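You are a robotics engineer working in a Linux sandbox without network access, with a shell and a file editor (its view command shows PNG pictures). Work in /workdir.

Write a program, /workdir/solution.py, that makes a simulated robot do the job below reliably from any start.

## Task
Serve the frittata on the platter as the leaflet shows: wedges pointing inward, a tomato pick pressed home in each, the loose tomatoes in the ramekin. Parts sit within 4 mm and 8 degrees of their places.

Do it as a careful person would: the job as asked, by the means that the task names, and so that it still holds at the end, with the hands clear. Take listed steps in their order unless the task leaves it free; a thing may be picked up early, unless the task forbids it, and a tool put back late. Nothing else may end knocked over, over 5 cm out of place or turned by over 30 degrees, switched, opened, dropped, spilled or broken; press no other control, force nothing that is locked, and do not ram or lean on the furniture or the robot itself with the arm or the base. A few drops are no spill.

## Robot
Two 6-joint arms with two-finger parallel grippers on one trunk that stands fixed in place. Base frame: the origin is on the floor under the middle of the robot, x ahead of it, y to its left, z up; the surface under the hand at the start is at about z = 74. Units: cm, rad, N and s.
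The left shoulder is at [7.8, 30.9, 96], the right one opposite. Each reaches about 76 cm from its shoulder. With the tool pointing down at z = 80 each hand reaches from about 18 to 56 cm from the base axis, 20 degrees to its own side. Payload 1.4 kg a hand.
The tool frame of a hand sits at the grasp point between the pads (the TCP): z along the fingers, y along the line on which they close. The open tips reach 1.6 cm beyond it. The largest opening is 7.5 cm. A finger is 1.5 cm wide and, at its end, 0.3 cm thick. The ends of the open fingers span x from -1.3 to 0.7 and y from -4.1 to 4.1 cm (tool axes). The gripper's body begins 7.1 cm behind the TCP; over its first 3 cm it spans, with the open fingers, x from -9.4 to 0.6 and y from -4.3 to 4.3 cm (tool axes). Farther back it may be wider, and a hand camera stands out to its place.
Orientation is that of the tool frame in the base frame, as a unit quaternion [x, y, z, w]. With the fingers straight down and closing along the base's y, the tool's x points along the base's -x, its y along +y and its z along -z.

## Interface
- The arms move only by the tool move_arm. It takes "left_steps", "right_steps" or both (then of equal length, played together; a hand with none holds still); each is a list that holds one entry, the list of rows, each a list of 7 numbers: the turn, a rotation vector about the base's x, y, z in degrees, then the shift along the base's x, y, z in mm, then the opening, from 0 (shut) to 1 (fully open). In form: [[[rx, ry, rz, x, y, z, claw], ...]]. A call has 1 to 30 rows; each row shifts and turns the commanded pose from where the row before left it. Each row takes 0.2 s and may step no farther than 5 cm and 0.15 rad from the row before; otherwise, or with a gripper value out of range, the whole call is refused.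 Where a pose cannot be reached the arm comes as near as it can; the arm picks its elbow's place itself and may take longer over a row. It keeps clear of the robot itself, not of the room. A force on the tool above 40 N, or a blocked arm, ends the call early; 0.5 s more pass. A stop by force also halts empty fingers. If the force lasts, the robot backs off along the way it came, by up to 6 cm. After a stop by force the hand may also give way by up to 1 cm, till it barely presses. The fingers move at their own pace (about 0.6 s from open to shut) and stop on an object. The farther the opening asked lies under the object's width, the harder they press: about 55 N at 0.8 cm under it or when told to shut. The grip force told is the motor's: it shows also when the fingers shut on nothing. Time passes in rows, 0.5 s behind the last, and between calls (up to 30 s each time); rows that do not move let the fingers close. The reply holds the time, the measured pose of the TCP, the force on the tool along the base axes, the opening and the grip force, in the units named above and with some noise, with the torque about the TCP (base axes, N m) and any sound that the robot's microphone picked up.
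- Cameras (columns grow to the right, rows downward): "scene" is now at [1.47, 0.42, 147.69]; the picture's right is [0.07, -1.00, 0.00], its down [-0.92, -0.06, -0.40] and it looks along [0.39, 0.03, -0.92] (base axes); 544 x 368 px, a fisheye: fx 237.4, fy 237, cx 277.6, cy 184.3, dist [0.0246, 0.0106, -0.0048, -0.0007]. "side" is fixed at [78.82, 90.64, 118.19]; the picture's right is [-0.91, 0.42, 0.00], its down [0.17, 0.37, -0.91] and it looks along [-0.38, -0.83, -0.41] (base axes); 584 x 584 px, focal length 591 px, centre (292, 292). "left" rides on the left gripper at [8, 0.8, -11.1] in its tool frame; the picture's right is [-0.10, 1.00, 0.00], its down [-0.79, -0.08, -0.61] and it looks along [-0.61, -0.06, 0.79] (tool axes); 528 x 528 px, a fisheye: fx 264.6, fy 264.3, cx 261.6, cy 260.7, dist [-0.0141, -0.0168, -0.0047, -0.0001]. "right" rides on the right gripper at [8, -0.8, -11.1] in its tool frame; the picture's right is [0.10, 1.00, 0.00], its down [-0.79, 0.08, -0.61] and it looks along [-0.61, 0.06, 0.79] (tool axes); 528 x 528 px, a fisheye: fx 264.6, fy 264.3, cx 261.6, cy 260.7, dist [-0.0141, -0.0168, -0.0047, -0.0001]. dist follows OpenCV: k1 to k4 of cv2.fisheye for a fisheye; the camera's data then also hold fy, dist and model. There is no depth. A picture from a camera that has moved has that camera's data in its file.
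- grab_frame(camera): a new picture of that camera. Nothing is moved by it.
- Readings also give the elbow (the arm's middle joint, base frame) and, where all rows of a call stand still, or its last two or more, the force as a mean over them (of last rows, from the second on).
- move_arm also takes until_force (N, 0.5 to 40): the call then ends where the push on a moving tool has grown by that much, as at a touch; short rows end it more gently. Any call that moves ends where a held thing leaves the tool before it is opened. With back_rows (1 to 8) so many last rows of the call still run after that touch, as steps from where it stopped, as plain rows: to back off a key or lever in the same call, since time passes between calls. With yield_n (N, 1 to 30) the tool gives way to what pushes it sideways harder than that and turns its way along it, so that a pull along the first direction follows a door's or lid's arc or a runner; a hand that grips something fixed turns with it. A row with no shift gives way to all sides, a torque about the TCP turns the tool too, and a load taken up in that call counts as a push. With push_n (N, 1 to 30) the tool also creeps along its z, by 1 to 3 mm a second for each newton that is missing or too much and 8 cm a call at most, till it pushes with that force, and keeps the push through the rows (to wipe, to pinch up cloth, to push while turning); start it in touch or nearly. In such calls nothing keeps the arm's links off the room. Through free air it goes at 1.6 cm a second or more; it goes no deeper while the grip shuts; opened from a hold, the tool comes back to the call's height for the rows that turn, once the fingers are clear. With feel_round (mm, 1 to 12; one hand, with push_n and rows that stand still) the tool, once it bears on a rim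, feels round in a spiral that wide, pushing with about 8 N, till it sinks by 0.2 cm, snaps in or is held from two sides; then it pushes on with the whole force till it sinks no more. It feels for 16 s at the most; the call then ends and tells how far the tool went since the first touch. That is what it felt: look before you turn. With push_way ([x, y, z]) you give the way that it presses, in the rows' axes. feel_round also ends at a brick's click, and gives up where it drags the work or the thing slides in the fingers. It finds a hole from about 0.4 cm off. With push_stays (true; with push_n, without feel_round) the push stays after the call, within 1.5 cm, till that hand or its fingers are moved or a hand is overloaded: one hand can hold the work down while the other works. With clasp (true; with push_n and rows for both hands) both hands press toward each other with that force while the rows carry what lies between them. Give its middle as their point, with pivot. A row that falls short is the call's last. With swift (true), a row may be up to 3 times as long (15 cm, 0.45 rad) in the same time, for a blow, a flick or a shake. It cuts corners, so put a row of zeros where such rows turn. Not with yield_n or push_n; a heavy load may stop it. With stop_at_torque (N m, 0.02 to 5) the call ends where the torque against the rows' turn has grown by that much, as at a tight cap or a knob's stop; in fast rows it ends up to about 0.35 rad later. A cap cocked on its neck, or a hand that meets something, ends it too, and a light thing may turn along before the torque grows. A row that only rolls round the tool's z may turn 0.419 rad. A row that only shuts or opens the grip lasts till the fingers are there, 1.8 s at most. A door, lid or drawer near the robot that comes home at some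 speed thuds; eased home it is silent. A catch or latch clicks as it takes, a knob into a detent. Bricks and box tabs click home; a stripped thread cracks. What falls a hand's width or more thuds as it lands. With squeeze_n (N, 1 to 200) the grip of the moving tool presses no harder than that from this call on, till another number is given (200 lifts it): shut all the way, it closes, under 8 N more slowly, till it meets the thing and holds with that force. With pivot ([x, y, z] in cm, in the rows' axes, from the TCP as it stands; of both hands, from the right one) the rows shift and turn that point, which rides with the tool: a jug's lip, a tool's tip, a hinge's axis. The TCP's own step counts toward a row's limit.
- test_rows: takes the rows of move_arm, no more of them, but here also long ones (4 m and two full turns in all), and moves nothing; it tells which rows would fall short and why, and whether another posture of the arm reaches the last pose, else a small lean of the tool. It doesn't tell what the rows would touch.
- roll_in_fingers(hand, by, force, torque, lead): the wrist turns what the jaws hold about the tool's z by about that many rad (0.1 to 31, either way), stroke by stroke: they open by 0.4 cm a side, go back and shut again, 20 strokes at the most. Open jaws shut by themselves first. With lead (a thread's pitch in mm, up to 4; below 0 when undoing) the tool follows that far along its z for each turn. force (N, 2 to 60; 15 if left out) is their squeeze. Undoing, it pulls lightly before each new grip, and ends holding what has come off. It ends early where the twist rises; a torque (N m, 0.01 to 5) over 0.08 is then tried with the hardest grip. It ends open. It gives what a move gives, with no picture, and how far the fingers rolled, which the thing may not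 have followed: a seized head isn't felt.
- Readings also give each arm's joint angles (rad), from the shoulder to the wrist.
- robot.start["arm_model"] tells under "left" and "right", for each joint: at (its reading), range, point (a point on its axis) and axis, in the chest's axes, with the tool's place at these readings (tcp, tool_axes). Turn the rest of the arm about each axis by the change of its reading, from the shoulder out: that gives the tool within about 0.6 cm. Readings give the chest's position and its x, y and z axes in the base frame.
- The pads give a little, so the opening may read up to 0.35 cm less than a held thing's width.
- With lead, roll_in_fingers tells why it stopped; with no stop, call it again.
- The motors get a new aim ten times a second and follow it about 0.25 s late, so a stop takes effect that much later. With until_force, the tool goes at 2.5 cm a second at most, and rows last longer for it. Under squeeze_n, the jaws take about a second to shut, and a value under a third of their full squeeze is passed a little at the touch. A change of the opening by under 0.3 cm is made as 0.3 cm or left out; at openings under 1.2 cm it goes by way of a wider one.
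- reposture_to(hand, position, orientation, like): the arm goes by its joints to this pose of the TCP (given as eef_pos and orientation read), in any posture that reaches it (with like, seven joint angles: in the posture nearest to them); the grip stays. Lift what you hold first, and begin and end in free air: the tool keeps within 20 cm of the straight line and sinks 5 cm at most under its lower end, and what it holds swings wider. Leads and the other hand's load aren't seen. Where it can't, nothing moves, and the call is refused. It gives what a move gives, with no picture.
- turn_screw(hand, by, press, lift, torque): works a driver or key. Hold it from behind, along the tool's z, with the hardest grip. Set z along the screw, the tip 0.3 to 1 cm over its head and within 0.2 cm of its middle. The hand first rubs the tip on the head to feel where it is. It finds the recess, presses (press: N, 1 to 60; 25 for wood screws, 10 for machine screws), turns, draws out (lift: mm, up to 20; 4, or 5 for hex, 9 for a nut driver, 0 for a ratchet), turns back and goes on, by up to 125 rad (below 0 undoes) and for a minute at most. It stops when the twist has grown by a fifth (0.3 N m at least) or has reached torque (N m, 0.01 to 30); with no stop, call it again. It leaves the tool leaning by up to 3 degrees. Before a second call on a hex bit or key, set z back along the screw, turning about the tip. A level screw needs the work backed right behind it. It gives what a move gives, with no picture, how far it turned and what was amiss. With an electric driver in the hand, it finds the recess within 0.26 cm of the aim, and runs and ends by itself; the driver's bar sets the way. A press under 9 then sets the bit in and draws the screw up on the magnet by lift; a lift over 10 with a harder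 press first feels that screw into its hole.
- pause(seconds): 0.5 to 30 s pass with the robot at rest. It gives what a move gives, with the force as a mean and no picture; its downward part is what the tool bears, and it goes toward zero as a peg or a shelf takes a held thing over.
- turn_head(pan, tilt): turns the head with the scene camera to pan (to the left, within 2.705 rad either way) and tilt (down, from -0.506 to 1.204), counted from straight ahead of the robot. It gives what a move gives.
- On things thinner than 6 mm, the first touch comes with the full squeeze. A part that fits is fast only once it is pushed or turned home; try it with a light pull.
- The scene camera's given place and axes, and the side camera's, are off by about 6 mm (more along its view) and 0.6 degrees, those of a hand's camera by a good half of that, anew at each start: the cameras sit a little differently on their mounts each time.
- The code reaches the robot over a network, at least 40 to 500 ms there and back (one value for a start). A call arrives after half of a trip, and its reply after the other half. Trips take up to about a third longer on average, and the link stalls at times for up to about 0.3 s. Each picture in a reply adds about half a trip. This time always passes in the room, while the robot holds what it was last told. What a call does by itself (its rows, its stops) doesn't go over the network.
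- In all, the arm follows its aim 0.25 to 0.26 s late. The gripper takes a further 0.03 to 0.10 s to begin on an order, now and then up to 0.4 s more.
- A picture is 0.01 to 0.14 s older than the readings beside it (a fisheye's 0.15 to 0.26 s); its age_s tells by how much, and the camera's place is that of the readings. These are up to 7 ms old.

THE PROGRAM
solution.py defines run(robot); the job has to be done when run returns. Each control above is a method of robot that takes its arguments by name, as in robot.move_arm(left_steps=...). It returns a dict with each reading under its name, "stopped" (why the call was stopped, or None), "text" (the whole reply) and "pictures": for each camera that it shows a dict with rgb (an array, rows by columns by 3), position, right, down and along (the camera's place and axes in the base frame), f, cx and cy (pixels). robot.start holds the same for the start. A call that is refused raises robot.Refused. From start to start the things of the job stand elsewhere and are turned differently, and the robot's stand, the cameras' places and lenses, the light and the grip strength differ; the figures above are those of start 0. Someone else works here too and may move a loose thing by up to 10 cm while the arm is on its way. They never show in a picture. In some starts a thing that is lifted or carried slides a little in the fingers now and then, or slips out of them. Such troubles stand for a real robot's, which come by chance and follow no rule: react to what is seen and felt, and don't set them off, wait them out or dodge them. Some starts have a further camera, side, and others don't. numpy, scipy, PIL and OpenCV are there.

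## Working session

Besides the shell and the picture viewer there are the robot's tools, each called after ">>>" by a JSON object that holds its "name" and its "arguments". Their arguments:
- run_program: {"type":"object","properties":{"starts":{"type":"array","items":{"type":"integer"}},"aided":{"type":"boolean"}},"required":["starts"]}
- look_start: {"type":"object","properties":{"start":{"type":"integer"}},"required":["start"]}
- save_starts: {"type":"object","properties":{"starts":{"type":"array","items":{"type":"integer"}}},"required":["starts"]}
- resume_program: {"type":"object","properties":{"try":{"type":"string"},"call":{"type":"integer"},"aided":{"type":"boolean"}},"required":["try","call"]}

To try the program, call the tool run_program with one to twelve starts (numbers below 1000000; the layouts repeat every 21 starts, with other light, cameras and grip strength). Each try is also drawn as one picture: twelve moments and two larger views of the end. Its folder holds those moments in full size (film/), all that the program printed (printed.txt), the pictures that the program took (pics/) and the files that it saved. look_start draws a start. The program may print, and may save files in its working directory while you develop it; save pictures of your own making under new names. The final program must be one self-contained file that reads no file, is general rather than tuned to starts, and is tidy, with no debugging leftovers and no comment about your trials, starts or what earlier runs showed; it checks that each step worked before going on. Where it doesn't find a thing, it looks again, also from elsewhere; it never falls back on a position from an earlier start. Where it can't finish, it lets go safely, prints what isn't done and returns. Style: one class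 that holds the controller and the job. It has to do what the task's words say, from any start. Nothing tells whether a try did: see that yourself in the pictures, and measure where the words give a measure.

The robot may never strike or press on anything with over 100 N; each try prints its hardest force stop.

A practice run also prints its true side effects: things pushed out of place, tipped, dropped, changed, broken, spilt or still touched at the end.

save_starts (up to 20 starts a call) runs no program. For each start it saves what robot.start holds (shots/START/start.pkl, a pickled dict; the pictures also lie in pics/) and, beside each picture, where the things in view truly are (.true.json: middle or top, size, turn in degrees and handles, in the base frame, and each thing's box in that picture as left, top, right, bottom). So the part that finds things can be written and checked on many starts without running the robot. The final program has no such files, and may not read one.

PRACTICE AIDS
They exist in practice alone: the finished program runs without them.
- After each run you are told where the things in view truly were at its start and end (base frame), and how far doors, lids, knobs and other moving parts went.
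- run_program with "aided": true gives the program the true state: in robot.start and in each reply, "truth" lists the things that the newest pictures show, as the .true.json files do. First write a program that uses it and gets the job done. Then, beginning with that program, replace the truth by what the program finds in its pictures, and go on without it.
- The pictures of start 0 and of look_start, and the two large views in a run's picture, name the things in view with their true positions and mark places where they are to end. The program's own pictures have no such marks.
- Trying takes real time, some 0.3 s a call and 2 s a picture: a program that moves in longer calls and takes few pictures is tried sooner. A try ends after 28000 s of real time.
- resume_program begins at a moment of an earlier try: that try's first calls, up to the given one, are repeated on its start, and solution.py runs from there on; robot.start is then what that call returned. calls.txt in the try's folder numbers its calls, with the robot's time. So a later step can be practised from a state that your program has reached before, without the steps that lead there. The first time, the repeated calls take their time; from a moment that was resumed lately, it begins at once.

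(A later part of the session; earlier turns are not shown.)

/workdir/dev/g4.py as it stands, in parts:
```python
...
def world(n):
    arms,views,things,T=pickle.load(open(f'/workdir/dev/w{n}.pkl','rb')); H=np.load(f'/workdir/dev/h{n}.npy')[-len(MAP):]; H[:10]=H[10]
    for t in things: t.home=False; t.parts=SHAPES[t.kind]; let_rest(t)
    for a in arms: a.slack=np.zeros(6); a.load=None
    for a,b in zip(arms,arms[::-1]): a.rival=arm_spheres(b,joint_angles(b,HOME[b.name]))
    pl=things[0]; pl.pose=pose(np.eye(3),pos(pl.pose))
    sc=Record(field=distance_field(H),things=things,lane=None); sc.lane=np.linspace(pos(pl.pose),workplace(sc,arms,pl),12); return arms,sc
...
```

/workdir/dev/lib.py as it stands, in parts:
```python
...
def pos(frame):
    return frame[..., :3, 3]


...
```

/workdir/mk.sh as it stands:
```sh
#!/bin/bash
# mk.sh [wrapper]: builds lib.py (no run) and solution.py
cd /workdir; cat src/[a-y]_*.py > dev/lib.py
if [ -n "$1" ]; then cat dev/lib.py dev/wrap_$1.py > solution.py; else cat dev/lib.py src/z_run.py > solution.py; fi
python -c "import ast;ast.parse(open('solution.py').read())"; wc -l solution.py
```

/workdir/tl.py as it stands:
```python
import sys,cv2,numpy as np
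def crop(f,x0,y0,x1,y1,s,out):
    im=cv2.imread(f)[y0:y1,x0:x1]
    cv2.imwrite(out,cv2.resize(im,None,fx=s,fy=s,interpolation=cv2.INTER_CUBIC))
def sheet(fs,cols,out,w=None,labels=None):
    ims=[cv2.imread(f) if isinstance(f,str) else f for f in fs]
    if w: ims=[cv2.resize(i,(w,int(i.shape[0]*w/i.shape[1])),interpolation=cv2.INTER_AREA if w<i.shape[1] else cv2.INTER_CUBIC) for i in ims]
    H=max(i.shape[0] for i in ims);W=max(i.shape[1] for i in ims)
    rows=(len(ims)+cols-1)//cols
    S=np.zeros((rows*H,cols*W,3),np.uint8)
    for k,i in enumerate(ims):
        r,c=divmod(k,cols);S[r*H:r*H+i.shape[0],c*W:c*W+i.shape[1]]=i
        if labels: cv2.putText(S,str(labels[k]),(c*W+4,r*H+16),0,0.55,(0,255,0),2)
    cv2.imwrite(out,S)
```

```bash
cd /workdir; cat src/g_handle.py
```

```text
    # ------------------------------------------------------------ handling things

    def take_up(self, grasp):
        """Looks at the thing from above its grasp, goes down, grips it and lifts it; tells whether it did.

        A flat look tells too little of the distance, so for such a grasp the thing is inspected first and planned for anew.
        """
        arm, thing, planned = grasp.arm, grasp.thing, grasp.thing.pose
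        if not thing.inspected and unit(pos(backed(grasp.tool, HOVER) @ arm.seat) - pos(planned))[2] < 0.6:
            self.inspect(arm, thing)
            return False
        arm.claw, thing.tries = grasp.gap / FULL_GAP, thing.tries + 1
        self.hover(arm, grasp.tool)
        self.observe(arm, [thing], [] if thing.inspected else [thing])
        if has_shifted(thing, planned):
            self.inspect(arm, thing)
            raise RuntimeError("the %s has shifted" % thing.kind)
        if not self.grip(grasp, shifted(grasp.tool, pos(thing.pose) - pos(planned))):
            self.fingers(arm, grasp.gap)
            self.rise(arm)
            self.lose(thing)
            raise RuntimeError("the grip on the %s failed" % thing.kind)
        self.observe(arm, [thing], [thing], 12, felt=True)
        arm.load, arm.held, arm.grip = thing, centred(arm, thing, inverse(true_pose(arm)) @ thing.pose), arm.gap
        self.scene.things, thing.origin, thing.home, thing.inspected = but(self.scene.things, thing), thing.pose, False, False
        self.rise(arm)
        return True

    def grip(self, grasp, tool):
        """Goes down to this pose, or onto the table if that is just below, and closes the fingers; tells whether they hold the thing."""
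        arm, squeeze = grasp.arm, {"wedge": SNUGLY, "ramekin": FIRMLY}.get(grasp.thing.kind)
        self.descend(arm, tool)
        if hand_points(tool, grasp.gap)[:, 2].min() < TABLE + 0.2:
            self.line(arm, shifted(tool, -0.4 * UP), touching=True)
        if norm(pos(true_pose(arm)) - pos(tool)) > 0.7 or not self.close_on(arm, grasp.width):
            return False
        least = 0.9 * arm.gap - 0.15
        if squeeze:
            # Under a limit on the squeeze, the fingers keep up the grip even if the thing shifts in them.
            self.fingers(arm, 0, squeeze)
        return arm.gap > least

    def choose_release(self, arm, places):
        arm.load.pose = true_pose(arm) @ arm.held
        release = plan_release(self.scene, arm, places())
        if release is None:
            raise RuntimeError("the %s cannot be set down as it is held" % arm.load.kind)
        return release

    def set_down(self, arm, places, focus=()):
        """Sets what the hand holds on the best of the places, which a function lists, and looks where it came to lie."""
        thing = arm.load
        for _ in range(3):
            release = self.choose_release(arm, places)
            if norm(twist_to(true_pose(arm), raised(arm, release.frame @ inverse(arm.held), HOVER)) * [6, 6, 6, 1, 1, 1]) < 2:
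                break
            self.hover(arm, release.frame @ inverse(arm.held))
            self.observe(arm, focus)
        local = inverse(self.platter.pose) @ release.frame

        def goal(height):
            return raised(arm, self.platter.pose @ local @ inverse(arm.held), height)

        self.line(arm, goal(1.5))
        if focus:
            self.observe(arm, focus)
        self.settle(arm, goal(0.6), 0.15, pos(arm.held), 2)
        self.line(arm, goal(-0.1), touching=True)
        self.settle(arm, goal(-0.1), 0.15, pos(arm.held), 3, touching=True)
        self.let_go(arm, release.gap)
        thing.pose = self.platter.pose @ local
        thing.pose = shifted(thing.pose, -fall(thing) * UP)
        if topples(thing):
            self.lose(thing)
        elif among(self.platter, focus):
            self.inspect(arm, thing)
        else:
            self.observe(arm, [*focus, thing], [thing], 12)

    def let_go(self, arm, gap):
        arm.load.pose = true_pose(arm) @ arm.held
        self.scene.things.append(arm.load)
        arm.load = None
        self.fingers(arm, gap)
        self.rise(arm)

    def lay_aside(self, arm, user):
        """Lays what the hand holds where it is handy for the arm that is to use it and no lost thing can be, or else where it was."""
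        arm.load.pose, arm.load.tries = true_pose(arm) @ arm.held, arm.load.tries - 1
        spare = spare_places(self.scene, arm, user, arm.load, 30)
        for thing in self.lost:
            spare.costs += 200 * (norm(pos(spare.frames) - pos(thing.pose)) < thing.parts[0].size + 15)
        self.set_down(arm, lambda: choice(np.vstack([spare.frames, [arm.load.origin]]), np.r_[spare.costs, 150]))

    def shove(self, arm, wedge, push):
        arm.claw = 0.0
        self.hover(arm, push.start)
        self.observe(arm, [wedge], [wedge])
        self.descend(arm, push.start)
        self.line(arm, push.end, 0.4, touching=True)
        self.line(arm, shifted(true_pose(arm), 0.8 * unit(pos(push.start) - pos(push.end)) + 0.5 * UP), touching=True)
        self.rise(arm)
        wedge.pose = push.after
        self.lose(wedge)

    def slide_platter(self, goal):
        """Pinches the rim and draws the platter to a place."""
        way, planned = (goal - pos(self.platter.pose)) * [1, 1, 0], pos(self.platter.pose)
        pinches = [pinch for pinch in (plan_slide(self.scene, arm, self.platter, way) for arm in self.arms) if pinch]
        if not pinches:
            raise RuntimeError("the platter's rim cannot be reached")
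        pinch = min(pinches, key=lambda pinch: pinch.cost)
        arm, pinch.arm.claw = pinch.arm, RIM_GAP / FULL_GAP
        self.hover(arm, pinch.tool)
        self.observe(arm, [self.platter], [self.platter])
        if norm(pos(self.platter.pose) - planned) > 1:
            raise RuntimeError("the platter has shifted")
        self.descend(arm, shifted(pinch.tool, pos(self.platter.pose) - planned - 0.15 * UP))
        self.fingers(arm, 0, 30)
        start, frame, gone = true_pose(arm), self.platter.pose, 0.0
        try:
            for _ in range(int(norm(way) / 2.5) + 4):
                # Steps are added to the command, so that the soft joints keep the load that they have taken up.
                step = joint_angles(arm, shifted(start, min(gone + 2.5, norm(way)) * unit(way) - 0.2 * UP)) - true_angles(arm)
                if not 0.15 < arm.gap < 1.4 or not self.send([arm], [arm.command + np.outer(steady(10), step)]):
                    raise RuntimeError("the hand is not on the rim")
                gone = (apply(true_pose(arm), FINGERTIP) - apply(start, FINGERTIP)) @ unit(way)
                self.move_platter(shifted(frame, gone * unit(way)))
                if gone > norm(way) - 0.4:
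                    break
        finally:
            self.relax([arm])
            self.fingers(arm, RIM_GAP)
            self.rise(arm)
            self.observe(arm, [self.platter], [self.platter])

    def pivot(self, arm):
        """While one hand holds a pick lightly by its tomato, a fingertip of the other swings its stick downward."""
        helper = self.other(arm)
        tool, rotation = plan_pivot(self.scene, arm, helper)
        self.park(helper)
        self.travel(arm, joint_angles(arm, tool))

        def pegs(angles, backs):
            return joint_angles(helper, peg_poses(true_pose(arm), arm.held, rotation, angles, backs))

        helper.claw, aim = 0.0, TIP_ANGLE
        self.travel(helper, pegs(tip_angle(arm.held) + deg(30), 7)[0], meeting=True)
        self.sight_pick(arm)
        for _ in range(3):
            side = np.sign(tip_angle(arm.held) - TIP_ANGLE)
            first, last = tip_angle(arm.held) + side * deg(32), aim + side * deg(6)
            self.swing(helper, pegs(first, 2.5)[0])
            self.follow([helper], [np.vstack([pegs(first, [1.6, 0.8, 0.2]), pegs(first + eased(16) * (last - first), 0)])], touching=True)
            self.follow([helper], [pegs(last + side * deg(14), [0, 0, 1, 2.5, 4.5, 6, 7])], touching=True)
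            self.fingers(arm, 0, FIRMLY)
            self.sight_pick(arm)
            if abs(tip_angle(arm.held) - TIP_ANGLE) < deg(10):
                return self.park(helper)
            aim -= np.clip(tip_angle(arm.held) - TIP_ANGLE, -0.25, 0.25)
            self.fingers(arm, 0, GENTLY)
        raise RuntimeError("the pick does not turn in the fingers")

    def press_home(self, arm):
        """Pushes down at the tip of the held pick, harder and harder, until it is heard to snap in.

        The joints give way as far as the push loads them. The robot may stop the hand for that, but the push has acted by then.
        """
        rest, give = arm.command, jacobian(arm, arm.reading, apply(arm.held, PICK_TIP))[:3].T @ -UP / STIFFNESS
        for force in range(5, 36, 5):
            self.send([arm], [arm.command + np.outer([0.25, 0.5, 0.75, 1, 1, 1], rest + force * give - arm.command)])
            snapped = "snap" in self.reply["text"]
            if snapped or not arm.load:
                break
        self.relax([arm])
        if not snapped:
            raise RuntimeError("the pick did not go home")

    def enter_hole(self, arm, wedge):
        """Lowers the tip of the held pick into the hole.

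        Where it stalls, it is tried a little nearer and farther. The hole's funnel draws the wedge toward
        a tip that is off, which tells where to aim.
        """
        def goal(height):
            upright = turn_between(rot(true_pose(arm)) @ arm.held[:3, 2], UP) @ rot(true_pose(arm))
            return placed(upright, pos(arm.held), apply(wedge.pose, PICK_SEAT) + height * UP + aim + offset * polar(heading(upright[:, 2])))

        aim = np.zeros(3)
        for offset in (0, -0.2, 0.3, -0.5, 0.6, -0.2, 0.2):
            hole = apply(wedge.pose, HOLE)
            self.line(arm, goal(2.8), touching=True)
            self.observe(arm, [wedge], [wedge])
            aim = np.clip(aim + bool(offset) * (hole - apply(wedge.pose, HOLE)) * [1, 1, 0], -0.4, 0.4)
            self.settle(arm, goal(2.5), 0.1, apply(arm.held, PICK_TIP))
            self.line(arm, goal(0.7), 0.4, touching=True)
            if apply(true_pose(arm), pos(arm.held))[2] < apply(wedge.pose, PICK_SEAT)[2] + 1.3:
                return self.line(arm, goal(-0.1), touching=True)
            self.line(arm, shifted(true_pose(arm), 1.5 * UP), touching=True)
        raise RuntimeError("the pick missed the hole")

    def pierce(self, arm, wedge):
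        """Leads the held pick into the hole of a wedge and presses it home."""
        release = self.choose_release(arm, lambda: pick_places(wedge, arm.held))
        self.hover(arm, shifted(release.frame @ inverse(arm.held), 1.5 * UP))
        self.observe(arm, [wedge], [wedge])
        self.enter_hole(arm, wedge)
        self.press_home(arm)
        wedge.pose = shifted(wedge.pose, (apply(true_pose(arm), pos(arm.held)) - apply(wedge.pose, PICK_SEAT)) * [1, 1, 0])
        arm.load, wedge.parts, wedge.home = None, PIERCED_WEDGE, False
        self.true_up(arm, wedge)
        self.fingers(arm, release.gap)
        self.rise(arm)
        self.inspect(arm, wedge)

    def true_up(self, arm, wedge):
        """Drags a wedge to the middle of its slot by its pick, which the hand holds."""
        for _ in range(2):
            self.observe(arm, [wedge], [wedge], 12, felt=True)
            slot, held = nearest_slot(self.platter, wedge), inverse(true_pose(arm)) @ wedge.pose
            lack = twist_to(wedge.pose, slot) * [0, 0, 1, 1, 1, 0]
            if norm(lack * [0, 0, 2, 1, 1, 0]) < 0.18:
                return
            self.settle(arm, shifted(nudged(wedge.pose, lack), -0.15 * UP) @ inverse(held), 0.1, pos(held), 2, touching=True)
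            wedge.pose = nudged(wedge.pose, twist_to(wedge.pose, true_pose(arm) @ held) * [0, 0, 1, 1, 1, 0])
```

```bash
cd /workdir; cat src/h_job.py src/z_run.py; cat dev/wrap_dev.py; cat dev/sym.py
```

```text
    # ------------------------------------------------------------ the job

    def best_grasp(self, arm, things, places, limit):
        """A good grasp on one of the things, the nearest first; `places` tells for each where it is to go."""
        options = []
        for thing in things:
            grasp = plan_grasp(self.scene, arm, thing, places(thing), limit)
            if grasp:
                grasp.cost += 1.5 * thing.tries
                options.append(grasp)
                if grasp.cost < 1.5:
                    break
        return min(options, key=lambda grasp: grasp.cost, default=None)

    def fetch(self, arm, kind, places):
        """Takes up a thing of this kind; where none can be taken as it lies, makes one handier. Tells whether the hand holds one."""
        things = sorted(self.all(kind, home=False), key=lambda thing: norm(pos(thing.pose) - pos(self.platter.pose)))
        things = self.strays(kind)[:1] or things
        grasp = self.best_grasp(arm, [thing for thing in things if not on_its_side(thing)], lambda thing: places, 7)
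        if grasp is None:
            self.make_handy(arm, things)
        return bool(grasp) and self.take_up(grasp)

    def make_handy(self, user, things):
        """Moves one of the things to a free place near the arm that is to use it, or else gives one a push."""
        for wedge in filter(on_its_side, things):
            self.find_hole(user, wedge)
        options = []
        for arm in (user, self.other(user)):
            if all(grasp.cost > 3 for grasp in options):
                options += filter(None, [self.best_grasp(arm, things, lambda thing: spare_places(self.scene, arm, user, thing), 20)])
        if options:
            grasp = min(options, key=lambda grasp: grasp.cost)
            if self.take_up(grasp):
                self.lay_aside(grasp.arm, user)
            return
        for thing in things:
            push = plan_shove(self.scene, user, thing) if thing.kind == "wedge" else None
            if push:
                return self.shove(user, thing, push)
        self.lose(things[0])
        raise RuntimeError("no %s can be reached" % things[0].kind)

    def find_hole(self, arm, wedge):
        """Looks at both faces of a wedge on its side, and turns its model so that the face with the hole is its top."""
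        flips, views = pose(about(0, FLIPS), np.zeros(3)), []
        for face in wedge.pose @ flips:
            self.travel(arm, viewpoint(self.scene, arm, apply(face, HOLE), (), unit(face[:3, 2] + 0.6 * UP), (4, 7)))
            views.append(self.look(arm))
        self.refit(views, [wedge], [wedge])
        depths = [hole_depth(views, face, but(self.scene.things, wedge)) for face in wedge.pose @ flips]
        wedge.pose, wedge.hole_seen = wedge.pose @ flips[np.argmax(depths)], np.ptp(depths) > 0.15

    def clear(self, things):
        """Lays one of these things aside; tells whether there was any."""
        for thing in things:
            if thing.tries < 4:
                thing.tries += 1
                self.make_handy(self.left if thing.kind == "wedge" else self.right, [thing])
                return True
        return False

    def bring_platter(self, goal):
        """Takes one step toward having the platter at a place."""
        lane = np.linspace(pos(self.platter.pose), goal, 12)
        beside = [thing for thing in self.all(*ORDER) if not rides(self.platter, thing)]
        if not self.clear(thing for thing in beside if in_the_way(thing, lane)):
            self.slide_platter(goal)
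            for thing in beside:
                if rim_gap(thing, lane) < 0.3:
                    self.lose(thing)

    def strays(self, *kinds):
        """The things of these kinds that lie on or against the platter, but not in their place."""
        return [thing for thing in self.all(*kinds, home=False) if rim_gap(thing, pos(self.platter.pose)) < 0.3]

    def serve(self, kind):
        ahead, aside, _ = pos(self.platter.pose) - self.scene.lane[-1]
        if not -4 < ahead < 2.5 or abs(aside) > 3.5:
            self.bring_platter(self.scene.lane[-1])
        elif not self.clear(self.strays(*ORDER[ORDER.index(kind) + 1:])):
            getattr(self, "serve_" + kind)()

    def serve_ramekin(self):
        if self.fetch(self.right, "ramekin", ramekin_places(self.platter)):
            self.set_down(self.right, lambda: ramekin_places(self.platter), [self.platter])

    def serve_tomato(self):
        ramekin = self.all("ramekin", home=True)[0]
        if self.fetch(self.right, "tomato", None):
            self.set_down(self.right, lambda: tomato_places(self.right, self.platter, ramekin, self.all("tomato")), [ramekin])

    def serve_wedge(self):
        """Fills the slot in which a wedge lies amiss, or else the farthest empty one."""
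        spots, strays = pos(slots(self.platter)), self.strays("wedge")[:1]
        costs = norm(spots - pos(strays[0].pose)) if strays else -norm(spots - self.left.base)
        for wedge in but(self.all("wedge"), *strays):
            costs[distance_to(wedge, spots) < 2.2] = np.inf

        def places():
            return choice(slots(self.platter)[[costs.argmin()]])

        if np.isinf(costs.min()):
            self.make_handy(self.left, strays)
        elif self.fetch(self.left, "wedge", places()):
            self.set_down(self.left, places, [self.platter])

    def bare_wedges(self):
        return [wedge for wedge in self.all("wedge", home=True) if not pierced(wedge)]

    def serve_pick(self):
        arm = self.right
        wedge = max(self.bare_wedges(), key=lambda wedge: norm(pos(wedge.pose) - arm.base))
        if self.fetch(arm, "pick", None):
            self.pivot(arm)
            self.pierce(arm, wedge)

    def take_stock(self):
        """Marks what is in its place; a thing is set anew for less than would undo that mark."""
        for pick, wedge in itertools.product(self.all("pick"), self.all("wedge")):
            if norm(pos(pick.pose) - apply(wedge.pose, PICK_SEAT)) < 0.3:
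                self.scene.things, wedge.parts = but(self.scene.things, pick), PIERCED_WEDGE
        for kind in ORDER:
            for thing in self.all(kind):
                thing.home = in_place(self.scene.things, self.platter, thing, 0.2 + 0.04 * thing.tries + 0.12 * thing.home)

    def search(self, kind):
        self.searches[kind] += 1
        self.survey()

    def check(self):
        self.inspect(self.right, self.platter, 3)
        self.checked = True

    def next_step(self):
        """The name of the first thing that is still to be done and has not failed too often, and the method for it."""
        self.take_stock()
        ready = {"ramekin": True, "tomato": self.all("ramekin", home=True), "wedge": True, "pick": self.bare_wedges()}
        for kind in ORDER:
            if ready[kind] and self.failures[kind] < PATIENCE:
                if self.all(kind, home=False):
                    return kind, lambda: self.serve(kind)
                if missing(self.scene.things, kind) and self.searches[kind] < 2:
                    return kind, lambda: self.search(kind)
        return (None, None) if self.checked or self.failures["check"] >= PATIENCE else ("check", self.check)

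    def recover(self):
        """Frees the hands after a step went wrong, and looks for whatever got lost."""
        for arm in self.arms:
            if arm.load and (arm.gap < 0.4 * arm.grip or arm.squeeze < 0.5):
                self.lose_load(arm)
            if not arm.load and arm.squeeze > 0.5 and arm.gap > 0.1:
                self.fingers(arm, arm.gap + 1.4)
            if clearance(self.scene, arm, true_angles(arm)[None], arm.gap, load_points(arm))[0] < 1.5:
                self.rise(arm)
        for arm in self.arms:
            if arm.load:
                self.lay_aside(arm, arm)
        while self.lost:
            thing = self.lost.pop()
            if missing(self.scene.things, thing.kind):
                self.seek(thing)

    def step(self):
        """Does the next step; tells whether there was one."""
        name = "recovery"
        try:
            if self.failures[name] < PATIENCE and (self.troubled or self.lost):
                self.recover()
            self.troubled = False
            name, action = (None, None) if any(arm.load for arm in self.arms) else self.next_step()
            if name:
                self.checked = False
                action()
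        except (RuntimeError, ValueError, self.robot.Refused) as trouble:
            print("trying again:", trouble)
            self.failures[name] += 1
            self.troubled = True
        return name is not None

    def begin(self):
        self.survey()
        self.scene.lane = np.linspace(pos(self.platter.pose), workplace(self.scene, self.arms, self.platter), 12)

    def withdraw(self, arm):
        """Lowers and lets go of whatever the hand still holds, and takes the hand away."""
        try:
            if arm.load:
                height = apply(true_pose(arm), load_points(arm))[:, 2].min() - TABLE
                self.line(arm, shifted(true_pose(arm), -height * UP), touching=True)
                self.let_go(arm, arm.gap + 1.5)
            self.park(arm)
        except (RuntimeError, self.robot.Refused) as trouble:
            print("the %s hand is not clear: %s" % (arm.name, trouble))

    def report(self):
        served = Counter(thing.kind for thing in self.all(*ORDER, home=True))
        served["pick"] = sum(map(pierced, self.scene.things))
        undone = ["%s (%d of %d)" % (kind, COUNTS[kind] - served[kind], COUNTS[kind]) for kind in ORDER if served[kind] < COUNTS[kind]]
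        print("not in place: " + ", ".join(undone) if undone else "the frittata is served")

    def do_job(self):
        try:
            self.begin()
            for _ in range(MOST_STEPS):
                if not self.step():
                    break
        except (RuntimeError, self.robot.Refused) as trouble:
            print("giving up:", trouble)
        for arm in self.arms:
            self.withdraw(arm)
        self.report()


def run(robot):
    FrittataServer(robot).do_job()


import pickle, copy, os, json, time, glob, traceback, sys
np.set_printoptions(precision=2, suppress=True, linewidth=220)
DBG = None
def dbg(*a):
    print(*a, file=DBG, flush=True)
class Counting:
    def __init__(s, robot, n): s.r, s.n, s.start, s.Refused, s.truth, s.clock = robot, n, robot.start, robot.Refused, [], 0
    def __getattr__(s, name):
        f = getattr(s.r, name)
        def call(**k):
            r = f(**k); s.n += 1; s.clock = r.get("clock", s.clock)
            if r.get("truth"): s.truth = r["truth"]
            for ln in r["text"].split("\n"):
                if name != "grab_frame" and not ln.startswith(('clock', 'left_', 'right_', 'chest', 'head pan', 'left joints allow', 'right joints allow', 'stops so far')): dbg('   TEXT', s.n, ln[:200])
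            return r
        return call
def yawd(T): return round(float(np.degrees(heading(T[:3, 0]))), 1)
class Dev(FrittataServer):
    def say(s, *a): dbg('[%d %.0fs]' % (s.robot.n, s.robot.clock), *a)
    def truth_of(s, t):
        m = [u for u in s.robot.truth if u['name'].split()[-1] == t.kind]
        if not m: return ''
        u = min(m, key=lambda u: norm(np.array(u['centre']) - pos(t.pose)))
        return 'true %s %s/%s' % (u['centre'], u['yaw'], u['tilt'])
    def overlay(s, view, tag):
        k = 1.5; im = cv2.resize((255 * (view.rgb[..., ::-1] / 255.) ** .75).astype(np.uint8), None, fx=k, fy=k, interpolation=cv2.INTER_CUBIC)
        for t in s.scene.things + [a.load for a in s.arms if a.load]:
            for part in t.parts:
                P, _ = outline(part, apply(inverse(t.pose), pos(view.eye)))
                for p in project(view, apply(t.pose, P))[::2]: cv2.circle(im, tuple(np.int32((p.clip(-999, 2000) * k - .5) * 16)), 12, (255, 255, 0), -1, cv2.LINE_AA, 4)
        os.makedirs('ov', exist_ok=True); cv2.imwrite('ov/%04d_%s.jpg' % (s.robot.n, tag), im)
    def observe(s, arm, focus=(), loose=(), *a, **k):
        before = [t.pose for t in focus]; held = arm.held; s.seen = None
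        state = copy.deepcopy(dict(arms=s.arms, things=s.scene.things, focus=focus, loose=loose, platter=s.platter))
        try: return super().observe(arm, focus, loose, *a, **k)
        finally:
            v = s.seen; s.overlay(v, arm.name[0])
            os.makedirs('obs', exist_ok=True); pickle.dump((state, arm.name, s.pic, s.robot.truth), open('obs/%04d.pkl' % s.robot.n, 'wb'))
            s.say('  obs', arm.name[0], 'slack', v.slack * 1e3, *['| %s %s %s d%s m%.2f/%d %s' % (t.kind, pos(t.pose), yawd(t.pose), twist_to(b, t.pose) * [57, 57, 57, 1, 1, 1], t.match, t.due, s.truth_of(t)) for t, b in zip(focus, before)],
                  *(['| HELD %s at %s d%s m%.2f/%d b%.0f %s' % (pos(arm.held), pos(true_pose(arm) @ arm.held), twist_to(held, arm.held) * [57, 57, 57, 1, 1, 1], arm.load.match, arm.load.due, np.degrees(tip_angle(arm.held)), s.truth_of(arm.load))] if arm.load else []))
    def inspect(s, arm, thing, *a):
        b = thing.pose; s.views = []; s.pics = []; state = copy.deepcopy(dict(arms=s.arms, things=s.scene.things, platter=s.platter, thing=thing))
        try: super().inspect(arm, thing, *a)
        finally:
            os.makedirs('ins', exist_ok=True); pickle.dump((state, arm.name, s.pics, [v.way for v in s.views], s.robot.truth), open('ins/%04d.pkl' % s.robot.n, 'wb'))
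            for i, v in enumerate(s.views): s.overlay(v, 'i%d' % i)
            L = inverse(s.platter.pose) @ thing.pose; k = (np.floor(heading(pos(L)) / SECTOR) + .5) * SECTOR
            s.say('  INSPECT', thing.kind, 'd', twist_to(b, thing.pose) * [57, 57, 57, 1, 1, 1], 'm%.2f/%d' % (thing.match, thing.due), 'local', pos(L) @ about(2, k) - [9.08, 0, 2.1] if thing.kind == 'wedge' else pos(L), '%.0f' % np.degrees(wrap(heading(L[:3, 0]) - k)), 'platter', pos(s.platter.pose), yawd(s.platter.pose), 'elev', [round(np.degrees(np.arcsin(unit(pos(v.eye) - pos(thing.pose))[2]))) for v in s.views]); s.views = []
    def sight_pick(s, arm):
        b = arm.held; s.views = []; s.pics = []; state = copy.deepcopy(dict(arms=s.arms, things=s.scene.things))
        try: super().sight_pick(arm)
        finally:
            arm.load.pose = s.views[0].tool @ arm.held; v = s.views[1]; v.slack = v.arm.slack; v.tool, v.eye = mounted(v, v.arm.flaws)
            for i, v in enumerate(s.views): s.overlay(v, 's%d' % i)
            os.makedirs('two', exist_ok=True); pickle.dump((state, s.pics, s.robot.truth), open('two/%04d.pkl' % s.robot.n, 'wb'))
            s.say('  SIGHT', pos(arm.held), 'b%.0f->%.0f' % tuple(np.degrees([tip_angle(b), tip_angle(arm.held)])), 'y%.2f' % arm.held[1, 2], 'at', pos(arm.load.pose), 'tilt %.0f' % np.degrees(np.arccos(arm.load.pose[2, 2])), s.truth_of(arm.load), 'hs', v.slack * 1e3)
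    def line(s, arm, goal, *a, **k):
        super().line(arm, goal, *a, **k)
        if arm.load and arm.load.kind == 'pick': s.say('  line lack', pos(goal @ arm.held) - pos(true_pose(arm) @ arm.held), s.reply[arm.name + '_ft_force'])
    def look(s, arm):
        s.pic = s.robot.grab_frame(camera=arm.name)["pictures"][arm.name]; s.pics = getattr(s, 'pics', [])[-4:] + [s.pic]; s.seen = make_view(s.pic, arm, s.other(arm)); arm.reading = s.seen.reading; s.views = getattr(s, 'views', [])[-4:] + [s.seen]; return s.seen
    def follow(s, arms, paths, touching=False, **k):
        pre = [dict(hand=a.name, n=s.robot.n, q0=a.reading, c0=a.command, w0=a.way, t0=true_angles(a), goal=np.array(p)[-1], rows=len(p), touching=touching) for a, p in zip(arms, paths)]
        try: super().follow(arms, paths, touching, **k)
        finally:
            with open('follow.pkl', 'ab') as f:
                for a, d in zip(arms, pre): pickle.dump(dict(d, q1=a.reading, c1=a.command, w1=a.way, t1=true_angles(a), F=s.reply[a.name + '_ft_force'], loads=joint_loads(a, a.reading)), f)
    def send(s, arms, commands, **k):
        r = super().send(arms, commands, **k)
        if getattr(s, 'pressing', 0): a = arms[0]; s.say('  press', s.reply[a.name + '_ft_force'], apply(true_pose(a), pos(a.held)))
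        if getattr(s, 'verbose', 0):
            a = arms[0]; J = jacobian(a, a.reading, FINGERTIP); dq = a.command - a.reading
            s.say('   send', a.name[0], apply(true_pose(a), FINGERTIP), 'dq', dq * 1e3, 'F', np.linalg.lstsq(J[:3].T, dq * STIFFNESS, rcond=None)[0], s.reply[a.name + '_ft_force'], a.gap)
        return r
    def settle(s, arm, goal, *a, **k):
        n = s.robot.n; super().settle(arm, goal, *a, **k); p = a[1] if len(a) > 1 else PAD; s.say('  settle', arm.name[0], s.robot.n - n, apply(goal, p) - apply(true_pose(arm), p))
    def fingers(s, arm, gap, *a):
        super().fingers(arm, gap, *a); s.say('  fingers %.2f' % gap, *a, (arm.gap, arm.squeeze))
    def find_hole(s, arm, wedge):
        s.views = []
        try: super().find_hole(arm, wedge)
        finally:
            for i, v in enumerate(s.views): s.overlay(v, 'h%d' % i)
            s.say('  HOLE', [hole_depth(s.views, wedge.pose @ pose(about(0, a), np.zeros(3)), but(s.scene.things, wedge)) for a in FLIPS], wedge.hole_seen, wedge.pose[:3, 2], 'm%.2f' % wedge.match)
    def press_home(s, arm):
        s.pressing = True
        try: super().press_home(arm)
        finally: s.pressing = False
    def take_up(s, g):
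        R = rot(g.tool) @ DOWNWARD; bank = np.arcsin(R[2, 1]); yaw = heading(R[:, 1]) - np.pi / 2; m = (about(2, yaw) @ about(0, bank)).T @ R
        s.say('TAKE', g.arm.name, g.thing.kind, pos(g.thing.pose), 'gap %.1f cost %.1f' % (g.gap, g.cost), 'ybt', np.degrees([wrap(yaw), bank, np.arctan2(m[2, 0], m[0, 0])]).round(), 'at', apply(inverse(g.thing.pose) @ g.tool, PAD), 'I' * g.thing.inspected); return super().take_up(g)
    def choose_release(s, arm, places):
        r = super().choose_release(arm, places); s.say('  release', pos(r.frame), yawd(r.frame), 'gap %.1f cost %.1f' % (r.gap, r.cost)); return r
    def tr(s, tag=''):
        s.robot.grab_frame(camera='scene'); T = s.robot.truth; p = [u for u in T if 'platter' in u['name']][0]; a = np.radians(p['yaw'] + 90); out = []
        for u in T:
            d = np.array(u['centre']) - p['centre']
            if 'wedge' in u['name'] and norm(d[:2]) < 13:
                k = int(np.floor((heading(d) - a) / SECTOR)) % 6; mid = (k + .5) * SECTOR + a; out.append((k, *((d @ about(2, mid))[:2] - [9.08, 0]).round(1).tolist(), round(np.degrees(wrap(np.radians(u['yaw']) - mid)))))
        s.say('TR', tag, p['centre'], p['yaw'], sorted(out))
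    def save(s):
        for a in s.arms: a.seen = None
        d = {k: v for k, v in vars(s).items() if k not in ('robot', 'seen', 'pic', 'reply', 'views', 'pics')}; d['scene'] = Record(things=s.scene.things, field=None, lane=s.scene.lane); d['reply'] = {k: v for k, v in s.reply.items() if k != 'pictures'}
        if getattr(s, 'field_id', None) != id(s.scene.field):
            s.field_id = id(s.scene.field); s.field_file = d['field_file'] = os.path.abspath('field%d.npy' % s.robot.n); np.save(s.field_file, s.scene.field.astype(np.float16))
        os.makedirs('ck', exist_ok=True); pickle.dump((s.robot.n, d), open('ck/%04d.pkl' % s.robot.n, 'wb'))
for name in ('pivot', 'pierce', 'true_up', 'slide_platter', 'shove', 'seek', 'survey', 'recover', 'lay_aside', 'set_down', 'park'):
    def make(name):
        def f(s, *a, **k):
            s.say(name.upper()); return getattr(FrittataServer, name)(s, *a, **k)
        return f
    setattr(Dev, name, make(name))
def run(robot):
    global DBG
    DBG = open('dbg.txt', 'w'); cfg = json.load(open('/workdir/dev/cfg.json')); t0 = time.time()
    if robot.start['clock'] > 0.5:
        n, d = pickle.load(open(cfg['resume'], 'rb')); s = Dev.__new__(Dev); vars(s).update(d); s.robot = Counting(robot, n)
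        s.checked = False; s.searches = getattr(s, 'searches', Counter())
        s.scene.field = np.load(s.field_file).astype(np.float32); s.field_id = id(s.scene.field)
        for t in s.scene.things: t.parts = PIERCED_WEDGE if pierced(t) else SHAPES[t.kind]
        for t in s.scene.things: t.hole_seen = False; t.inspected = getattr(t, 'inspected', False)
        for a in s.arms: a.midlines = getattr(a, 'midlines', [0.0])
        for a in s.arms: a.rival = arm_spheres(s.other(a), joint_angles(s.other(a), HOME[s.other(a).name]))
        if n == 48: s.scene.lane = np.linspace(pos(s.platter.pose), workplace(s.scene, s.arms, s.platter), 12)
    else:
        s = Dev(Counting(robot, 0)); s.begin(); s.say('found', {k: len(s.all(k)) for k in COUNTS}, pos(s.platter.pose), yawd(s.platter.pose), s.scene.lane[-1])
    import builtins; old = builtins.print
    def both(*a, **k):
        if 'file' not in k: s.say('PRINT', *a)
        old(*a, **k)
    globals()['print'] = both
    try:
        if cfg.get('script'): exec(open(cfg["script"]).read(), dict(globals(), s=s))
        else:
            for i in range(cfg.get('steps', 200)):
                s.save(); s.say('STEP', i, {k: len(s.all(k, home=True)) for k in ORDER}, sum(map(pierced, s.scene.things)), 'real %.0f' % (time.time() - t0))
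                if not s.step(): break
                if sum(s.failures.values()) > cfg.get('fails', 99): break
            s.save(); [s.withdraw(a) for a in s.arms]; s.report(); s.tr('end')
        s.save()
    except Exception:
        dbg(traceback.format_exc()); old(traceback.format_exc()[-700:])
    old('calls', s.robot.n, [len(s.all(k, home=True)) for k in ORDER[:3]], sum(map(pierced, s.scene.things)), 'real %.0f' % (time.time() - t0))
from g4 import *
import lib
class Sym(FrittataServer):
    """perfect execution, no vision"""
    def __init__(s, n, verbose=0):
        arms, s.scene = world(n); s.arms = arms; s.left, s.right = arms; s.platter = s.scene.things[0]; s.lost = []; s.v = verbose; s.log = []
        s.troubled, s.checked, s.failures, s.searches = False, False, Counter(), Counter(dict.fromkeys(ORDER, 9))
        s.robot = Record(Refused=KeyError); s.reply = dict(text='snap', stopped=None); s.rows = s.calls = 0; s.turns = 0
        for t in s.scene.things: t.tries = 0; t.hole_seen = t.inspected = False
        for a in arms:
            a.way = np.zeros(6); a.squeeze = 0; a.claw = 1; a.gap = 7.5; a.midlines = [0]; s.put(a, joint_angles(a, HOME[a.name])); a.command = a.reading
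    def put(s, a, q):
        r = q
        for _ in range(4): r = r + q - true_angles(a, r, a.way)
        a.reading = a.command = r
    def say(s, *a):
        s.log.append(' '.join(map(str, a)))
        if s.v: print(*a, flush=True)
    def follow(s, arms, paths, touching=False, **k):
        for a, p in zip(arms, paths):
            p = np.array(p); s.calls += 1; s.rows += len(p) + 4
            if joint_room(a, p).min() < -0.1 : s.say('LIMIT', a.name, joint_room(a, p).min().round(2), sys._getframe(2).f_code.co_name)
            s.put(a, p[-1])
            if a.claw * FULL_GAP > 0 and not a.load: a.gap = a.claw * FULL_GAP
    def send(s, arms, commands, **k):
        for a, c in zip(arms, commands): a.reading = a.command = np.array(c)[-1]
        return True
    def relax(s, arms): pass
    def fingers(s, a, gap, squeeze=20):
        a.claw = gap / FULL_GAP; a.gap = gap or (a.gap if a.load else s.width); a.squeeze = 0 if gap else 5
    def close_on(s, a, width): a.gap = width; a.claw = width / FULL_GAP; a.squeeze = 4; return True
    def take_up(s, g):
        s.width = g.width
        s.say('TAKE', g.arm.name[0], g.thing.kind, pos(g.thing.pose).round(), 'w %.1f cost %.1f' % (g.width, g.cost)); return super().take_up(g)
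    def slide_platter(s, goal): s.width = .5; s.say('SLIDE', goal); super().slide_platter(goal)
    def look(s, arm): t = true_pose(arm); return Record(tool=t, eye=t @ arm.seat, arm=arm)
    def observe(s, arm, *a, **k):
        if arm.load: arm.load.pose = true_pose(arm) @ arm.held
    def refit(s, *a, **k): pass
    def pivot(s, arm): s.turns = 0; super().pivot(arm)
    def sight_pick(s, arm):
        if s.turns: arm.held = pose(about(1, deg(45) - tip_angle(arm.held)) @ rot(arm.held), pos(arm.held))
        s.turns += 1
    def inspect(s, arm, thing, *a): thing.shown = 99; thing.match = 1; super().inspect(arm, thing, *a)
    def press_home(s, arm): pass
    def seek(s, t): s.say('SEEK', t.kind, pos(t.pose).round()); s.scene.things.append(t); t.tries = 0; t.hole_seen = t.inspected = False; t.pose = pose(levelled(t), pos(t.pose)); t.pose = shifted(t.pose, (TABLE + 0.05 - apply(t.pose, corners(t))[:, 2].min()) * UP)
    def lay_aside(s, arm, user): t = arm.load; super().lay_aside(arm, user); s.say('ASIDE', t.kind, pos(t.pose).round(), t.pose[2, 2].round(2), true_pose(arm)[:3, 2].round(2))
    def shove(s, arm, w, push): s.say('SHOVE', pos(w.pose).round(), '%.1f' % push.cost); super().shove(arm, w, push)
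lib.hole_depth = lambda views, face, others: np.sign(face[0, 2] + face[1, 2] * .3)
if __name__ == '__main__':
    v = sys.argv[1] == 'v'
    for n in map(int, sys.argv[1 + v:]):
        t0 = time.time(); s = Sym(n, v); lib.print = lambda *a: s.say('PRINT', *a); k = 0
        while s.step() and k < 90: k += 1
        s.report()
        keep = [l for l in s.log if not l.startswith(('TAKE', 'ASIDE', 'SLIDE')) or (l.startswith('TAKE') and float(l.split()[-1]) > 6)]
        print(n, 'steps', k, 'asides', sum(l.startswith('ASIDE') for l in s.log), 'rows', s.rows, '%.0fs' % (time.time() - t0), dict(Counter(keep)), flush=True)
        pickle.dump(s.scene.things, open(f'/tmp/sym{n}.pkl', 'wb'))
```

```bash
cd /workdir/dev; ../mk.sh dev; (timeout 560 python sym.py 0 1 2 3 4 5 6 7 8 9 > /tmp/symA.txt 2>&1 &) ; timeout 560 python sym.py 10 11 12 13 14 15 16 17 18 19 > /tmp/symB.txt 2>&1; sleep 5; cat /tmp/symA.txt /tmp/symB.txt | cut -c1-400
```

```text
2442 solution.py
0 steps 26 asides 4 rows 4277 66s {'LIMIT left -0.11 travel': 1, 'TAKE r pick [ 75. -31.  75.] w 2.3 cost 6.7': 2, 'PRINT the frittata is served': 1}
1 steps 26 asides 4 rows 4435 77s {'TAKE l wedge [68. 21. 76.] w 5.0 cost 7.9': 2, 'PRINT the frittata is served': 1}
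2 steps 29 asides 4 rows 4472 82s {'LIMIT left -0.28 travel': 1, 'LIMIT left -0.22 set_down': 1, 'SHOVE [71. 20. 75.] 2.0': 1, 'SEEK wedge [72. 19. 75.]': 1, 'PRINT the frittata is served': 1}
3 steps 28 asides 5 rows 4478 86s {'LIMIT left -0.23 travel': 1, 'LIMIT left -0.16 set_down': 1, 'SEEK wedge [31. 52. 76.]': 1, 'PRINT the frittata is served': 1}
4 steps 29 asides 3 rows 4227 87s {'LIMIT left -0.17 travel': 1, 'LIMIT left -0.12 set_down': 1, 'SHOVE [70. 27. 75.] 1.9': 1, 'SEEK wedge [72. 26. 75.]': 1, 'TAKE r pick [ 45. -30.  76.] w 2.3 cost 6.8': 1, 'PRINT the frittata is served': 1}
5 steps 25 asides 2 rows 3992 64s {'SEEK pick [ 53. -14.  76.]': 1, 'PRINT the frittata is served': 1}
6 steps 27 asides 5 rows 4467 73s {'TAKE r pick [ 78. -29.  75.] w 2.3 cost 10.8': 2, 'PRINT the frittata is served': 1}
10 steps 29 asides 6 rows 4601 76s {'TAKE r ramekin [ 81. -27.  74.] w 0.4 cost 7.5': 2, 'LIMIT left -0.14 rise': 1, 'LIMIT left -0.13 travel': 1, 'TAKE r pick [ 52. -16.  75.] w 0.1 cost 8.7': 1, 'PRINT the frittata is served': 1}
11 steps 30 asides 5 rows 4471 132s {'SHOVE [69. 45. 75.] 2.4': 1, 'SEEK wedge [71. 45. 75.]': 1, 'PRINT the frittata is served': 1}
12 steps 30 asides 5 rows 4693 103s {'SEEK wedge [31. 52. 77.]': 1, 'SHOVE [73. 27. 75.] 3.5': 1, 'SEEK wedge [74. 26. 75.]': 1, 'PRINT the frittata is served': 1}
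13 steps 28 asides 5 rows 4331 102s {'TAKE r pick [ 49. -35.  75.] w 2.3 cost 6.2': 1, 'TAKE r pick [ 79. -30.  75.] w 0.1 cost 8.8': 2, 'PRINT the frittata is served': 1}
14 steps 39 asides 5 rows 4206 75s {'SEEK wedge [31. 52. 76.]': 1, 'TAKE r pick [ 78. -35.  75.] w 2.3 cost 12.0': 2, 'PRINT trying again: the pick cannot be set down as it is held': 15, 'PRINT not in place: pick (1 of 6)': 1}
15 steps 25 asides 5 rows 4043 58s {'TAKE l wedge [59. 45. 76.] w 3.6 cost 6.2': 1, 'SHOVE [71. 38. 76.] 4.1': 1, 'SEEK wedge [70. 36. 76.]': 1, 'TAKE r pick [ 69. -38.  75.] w 2.3 cost 6.8': 1, 'PRINT not in place: pick (1 of 6)': 1}
```

```bash
cd /workdir/dev; (timeout 560 python sym.py 7 8 9 16 17 18 19 > /tmp/symA.txt 2>&1 &) ; timeout 560 python sym.py v 14 15 2>&1 | cut -c1-200 | grep -v "wedge\|tomato"; cat g4.py | head -60
```

```text
SLIDE [41.5  -2.93 74.  ]
TAKE r ramekin [ 66. -27.  74.] w 0.4 cost 0.0
TAKE r pick [ 44. -29.  76.] w 2.3 cost 0.6
TAKE r pick [ 40. -42.  75.] w 2.3 cost 0.1
TAKE r pick [ 46. -46.  76.] w 2.3 cost 2.3
TAKE r pick [ 64. -36.  75.] w 2.3 cost 3.9
ASIDE pick [ 35. -44.  75.] -0.08 [-0.25 -0.24 -0.94]
TAKE r pick [ 35. -44.  75.] w 2.3 cost 0.1
TAKE r pick [ 56. -47.  75.] w 2.3 cost 4.0
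ASIDE pick [ 35. -36.  75.] -0.08 [ 0.12  0.11 -0.99]
TAKE r pick [ 35. -36.  75.] w 2.3 cost 0.1
TAKE r pick [ 78. -35.  75.] w 2.3 cost 12.0
TAKE r pick [ 78. -35.  75.] w 2.3 cost 12.0
PRINT trying again: the pick cannot be set down as it is held
PRINT trying again: the pick cannot be set down as it is held
PRINT trying again: the pick cannot be set down as it is held
PRINT trying again: the pick cannot be set down as it is held
PRINT trying again: the pick cannot be set down as it is held
PRINT trying again: the pick cannot be set down as it is held
PRINT trying again: the pick cannot be set down as it is held
PRINT trying again: the pick cannot be set down as it is held
PRINT trying again: the pick cannot be set down as it is held
PRINT trying again: the pick cannot be set down as it is held
PRINT trying again: the pick cannot be set down as it is held
PRINT trying again: the pick cannot be set down as it is held
PRINT trying again: the pick cannot be set down as it is held
PRINT trying again: the pick cannot be set down as it is held
PRINT trying again: the pick cannot be set down as it is held
PRINT not in place: pick (1 of 6)
TAKE r pick [ 50. -14.  76.] w 2.3 cost 1.8
ASIDE pick [ 31. -38.  75.] -0.08 [ 0.04 -0.21 -0.98]
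SLIDE [41.5   0.99 74.  ]
TAKE r ramekin [ 66. -26.  74.] w 0.4 cost 0.0
SHOVE [71. 38. 76.] 4.1
TAKE r pick [ 29. -13.  75.] w 2.3 cost 0.1
TAKE r pick [ 39. -25.  75.] w 2.3 cost 1.2
TAKE r pick [ 35. -30.  75.] w 2.3 cost 0.6
TAKE r pick [ 31. -38.  75.] w 2.3 cost 1.6
TAKE r pick [ 69. -38.  75.] w 2.3 cost 6.8
PRINT not in place: pick (1 of 6)
from off import *
from g1 import ybt
def world(n):
    arms,views,things,T=pickle.load(open(f'/workdir/dev/w{n}.pkl','rb')); H=np.load(f'/workdir/dev/h{n}.npy')[-len(MAP):]; H[:10]=H[10]
    for t in things: t.home=False; t.parts=SHAPES[t.kind]; let_rest(t)
    for a in arms: a.slack=np.zeros(6); a.load=None
    for a,b in zip(arms,arms[::-1]): a.rival=arm_spheres(b,joint_angles(b,HOME[b.name]))
    pl=things[0]; pl.pose=pose(np.eye(3),pos(pl.pose))
    sc=Record(field=distance_field(H),things=things,lane=None); sc.lane=np.linspace(pos(pl.pose),workplace(sc,arms,pl),12); return arms,sc
if __name__=='__main__':
  for n in map(int,sys.argv[1:]):
    arms,scene=world(n); L,R=arms; pl=scene.things[0]; t0=time.time(); out=[]
    for t in scene.things:
        if t.kind in FIXTURES: continue
        arm=L if t.kind=='wedge' else R
        places={'wedge':choice(slots(pl)[2:3]),'ramekin':ramekin_places(pl)}.get(t.kind)
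        p=None if on_its_side(t) else plan_grasp(scene,arm,t,places); s='%s%.1f'%(t.kind[0],p.cost) if p else t.kind[0]+'-'
        if not p or p.cost>5:
            p=plan_grasp(scene,arm,t,spare_places(scene,arm,arm,t)); s+='/S%.1f'%p.cost if p else '/S-'
            if not p and t.kind=='wedge':
                p=plan_shove(scene,arm,t); s+='/P%.1f'%p.cost if p else '/P-'
            if not p or p.cost>8: s+='(%.0f,%.0f)'%tuple(pos(t.pose)[:2])
        out.append(s)
    print(n,' '.join(out),flush=True)
```

```bash
cd /workdir/dev; cat reg.py; cat off.py | head -50; python - <<'E'
from g4 import *
a,sc=world(15)
for t in sc.things: print(t.kind,pos(t.pose).round(1),round(t.match,2))
E
cat /tmp/symA.txt | cut -c1-400
```

```text
from off import *
for n in map(int,sys.argv[1:]):
    t0=time.time(); D,arms,views,T=load(n)
    for a in arms: a.table=table_colour([v for v in views if v.arm is a])
    things=[]; make_out(views,things,arms)
    c=Counter(t.kind for t in things)
    errs=[]
    P=things[0]; tp=[u for u in T if 'platter' in u['name']][0]; off=pos(P.pose)-tp['centre']; off[2]=0
    for t in things:
        m=[u for u in T if u['name'].split()[-1]==t.kind]
        if m and t.kind in ('wedge','tomato','pick'):
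            e=min(norm((np.array(u['centre'])-pos(t.pose)+off)[:2]) for u in m)
            if e>.7: errs.append((t.kind,pos(t.pose).round(0).tolist(),round(e,1),round(t.match,2)))
    print(n,len(views),{k:COUNTS[k]-c[k] for k in COUNTS if c[k]!=COUNTS[k]},errs,'min match %.2f'%min(t.match for t in things if t.kind not in FIXTURES),'%.0fs'%(time.time()-t0),flush=True)
import sys,glob,pickle,json,time,copy; sys.path.insert(0,'/workdir'); sys.path.insert(0,'/workdir/dev')
from lib import *
from tl import sheet
np.set_printoptions(precision=2,suppress=True,linewidth=200)
def load(n):
    f=sorted(glob.glob(f'/workdir/runs/01[2-5]_start{n}/log.pkl'))[-1]; D=pickle.load(open(f,'rb'))
    arms=[read_arm(D['start'],h) for h in HANDS]; views=[]; truth=[]
    for d in D['log']:
        for a,st in zip(arms,d['arms']): vars(a).update({k:st[k] for k in('seat','reading','way','gap')})
        i=HANDS.index(d['hand']); views.append(make_view(d['pic'],arms[i],arms[1-i])); truth+=d.get('truth') or []
    for f in glob.glob(f'/workdir/shots/{n}/pics/*.true.json'): truth+=json.load(open(f))['things']
    T=[]
    for t in truth:
        if not any(norm(np.array(t['centre'])-u['centre'])<1 and t['name']==u['name'] for u in T): T.append(t)
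    return D,arms,views,T
def gam(rgb): return (255*(np.clip(rgb[...,::-1],0,255)/255.)**.75).astype(np.uint8)
def ortho(views,z=0,res=.15,med=True,box=(16,90,-64,70)):
    P=np.stack(np.meshgrid(np.arange(box[1],box[0],-res),np.arange(box[3],box[2],-res),[TABLE+z],indexing='ij'),-1)[:,:,0]; S=0;W=1e-9
    for v in views:
        px,seen=in_sight(v,P); d=P-pos(v.eye); w=(seen*(-d[...,2]/norm(d)**3*1e3)**2)[...,None]; S=S+w*sample(v.rgb,px); W=W+w
    return gam(S/W)
def draw(v,things=(),sight=(),k=2,mask=True):
    im=cv2.resize(gam(v.rgb),None,fx=k,fy=k,interpolation=cv2.INTER_CUBIC)
    if mask:
        m=cv2.resize((v.depth<1e3).astype(np.uint8),im.shape[1::-1],interpolation=0); im[cv2.morphologyEx(m,cv2.MORPH_GRADIENT,np.ones((2,2)))>0]=(255,0,255)
    for part,T in parts_of(things):
        P,_=outline(part,apply(inverse(T),pos(v.eye))); cv2.polylines(im,[np.int32((project(v,apply(T,P)).clip(-2000,2000)*k-.5)*16)],True,(255,255,0),1,cv2.LINE_AA,4)
    for *_,s in sight:
        if s.view is v:
            for g,st,e in zip(s.pixels,s.strength,misses(s)[0]): cv2.circle(im,tuple(np.int32((g*k-.5)*16)),20,(0,255,0) if st>.08 and abs(e)<1.2 else (0,0,255),-1,cv2.LINE_AA,4)
    return im

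def topview(views,things,z=1.9,res=.12,box=(16,86,-60,56)):
    im=ortho(views,z,res,box=box)
    for t in things:
        for part in SHAPES[t.kind]:
            P=apply(t.pose,part.points); uv=np.c_[(box[3]-P[:,1]),(box[1]-P[:,0])]/res; cv2.polylines(im,[cv2.convexHull(np.int32(uv*16))],True,(255,255,0) if t.pose[2,2]>.98 or t.kind!='wedge' else (0,0,255),1,cv2.LINE_AA,4)
        cv2.putText(im,'%.2f'%t.match,(int((box[3]-t.pose[1,3])/res)+8,int((box[1]-t.pose[0,3])/res)-8),0,.4,(255,0,0),1,cv2.LINE_AA)
    return im
platter [56.6  1.  74. ] 0.87
ramekin [ 66.3 -25.6  74. ] 0.89
wedge [34.1 12.  75.3] 0.91
wedge [59.1 44.8 75.9] 0.88
wedge [51.4 29.7 76.5] 0.91
wedge [71.  37.5 76.1] 0.9
wedge [62.6 24.  76.5] 0.94
board [57.9 30.  74. ] 0.94
holder [ 54.4 -25.1  74. ] 0.75
tray [ 44.  -26.7  74.1] 0.76
tomato [ 53.2 -42.3  75.2] 0.63
tomato [ 36.  -10.8  75.2] 1.0
tomato [37.3 -1.4 75.2] 1.0
pick [ 34.9 -29.7  75.2] 0.85
pick [ 69.  -38.1  75.2] 0.74
pick [ 50.  -13.5  75.5] 0.83
pick [ 28.6 -13.   75.2] 0.9
pick [ 39.5 -25.   75.2] 0.86
wedge [36.6 23.1 75.3] 0.88
tomato [ 58.1 -41.   75.2] 0.89
7 steps 25 asides 3 rows 4237 70s {'TAKE l wedge [61. 46. 76.] w 3.6 cost 6.7': 1, 'SHOVE [69. 35. 76.] 4.6': 1, 'SEEK wedge [71. 36. 75.]': 1, 'PRINT the frittata is served': 1}
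8 steps 26 asides 2 rows 4007 63s {'LIMIT left -0.17 rise': 1, 'LIMIT left -0.16 travel': 1, 'PRINT the frittata is served': 1}
```

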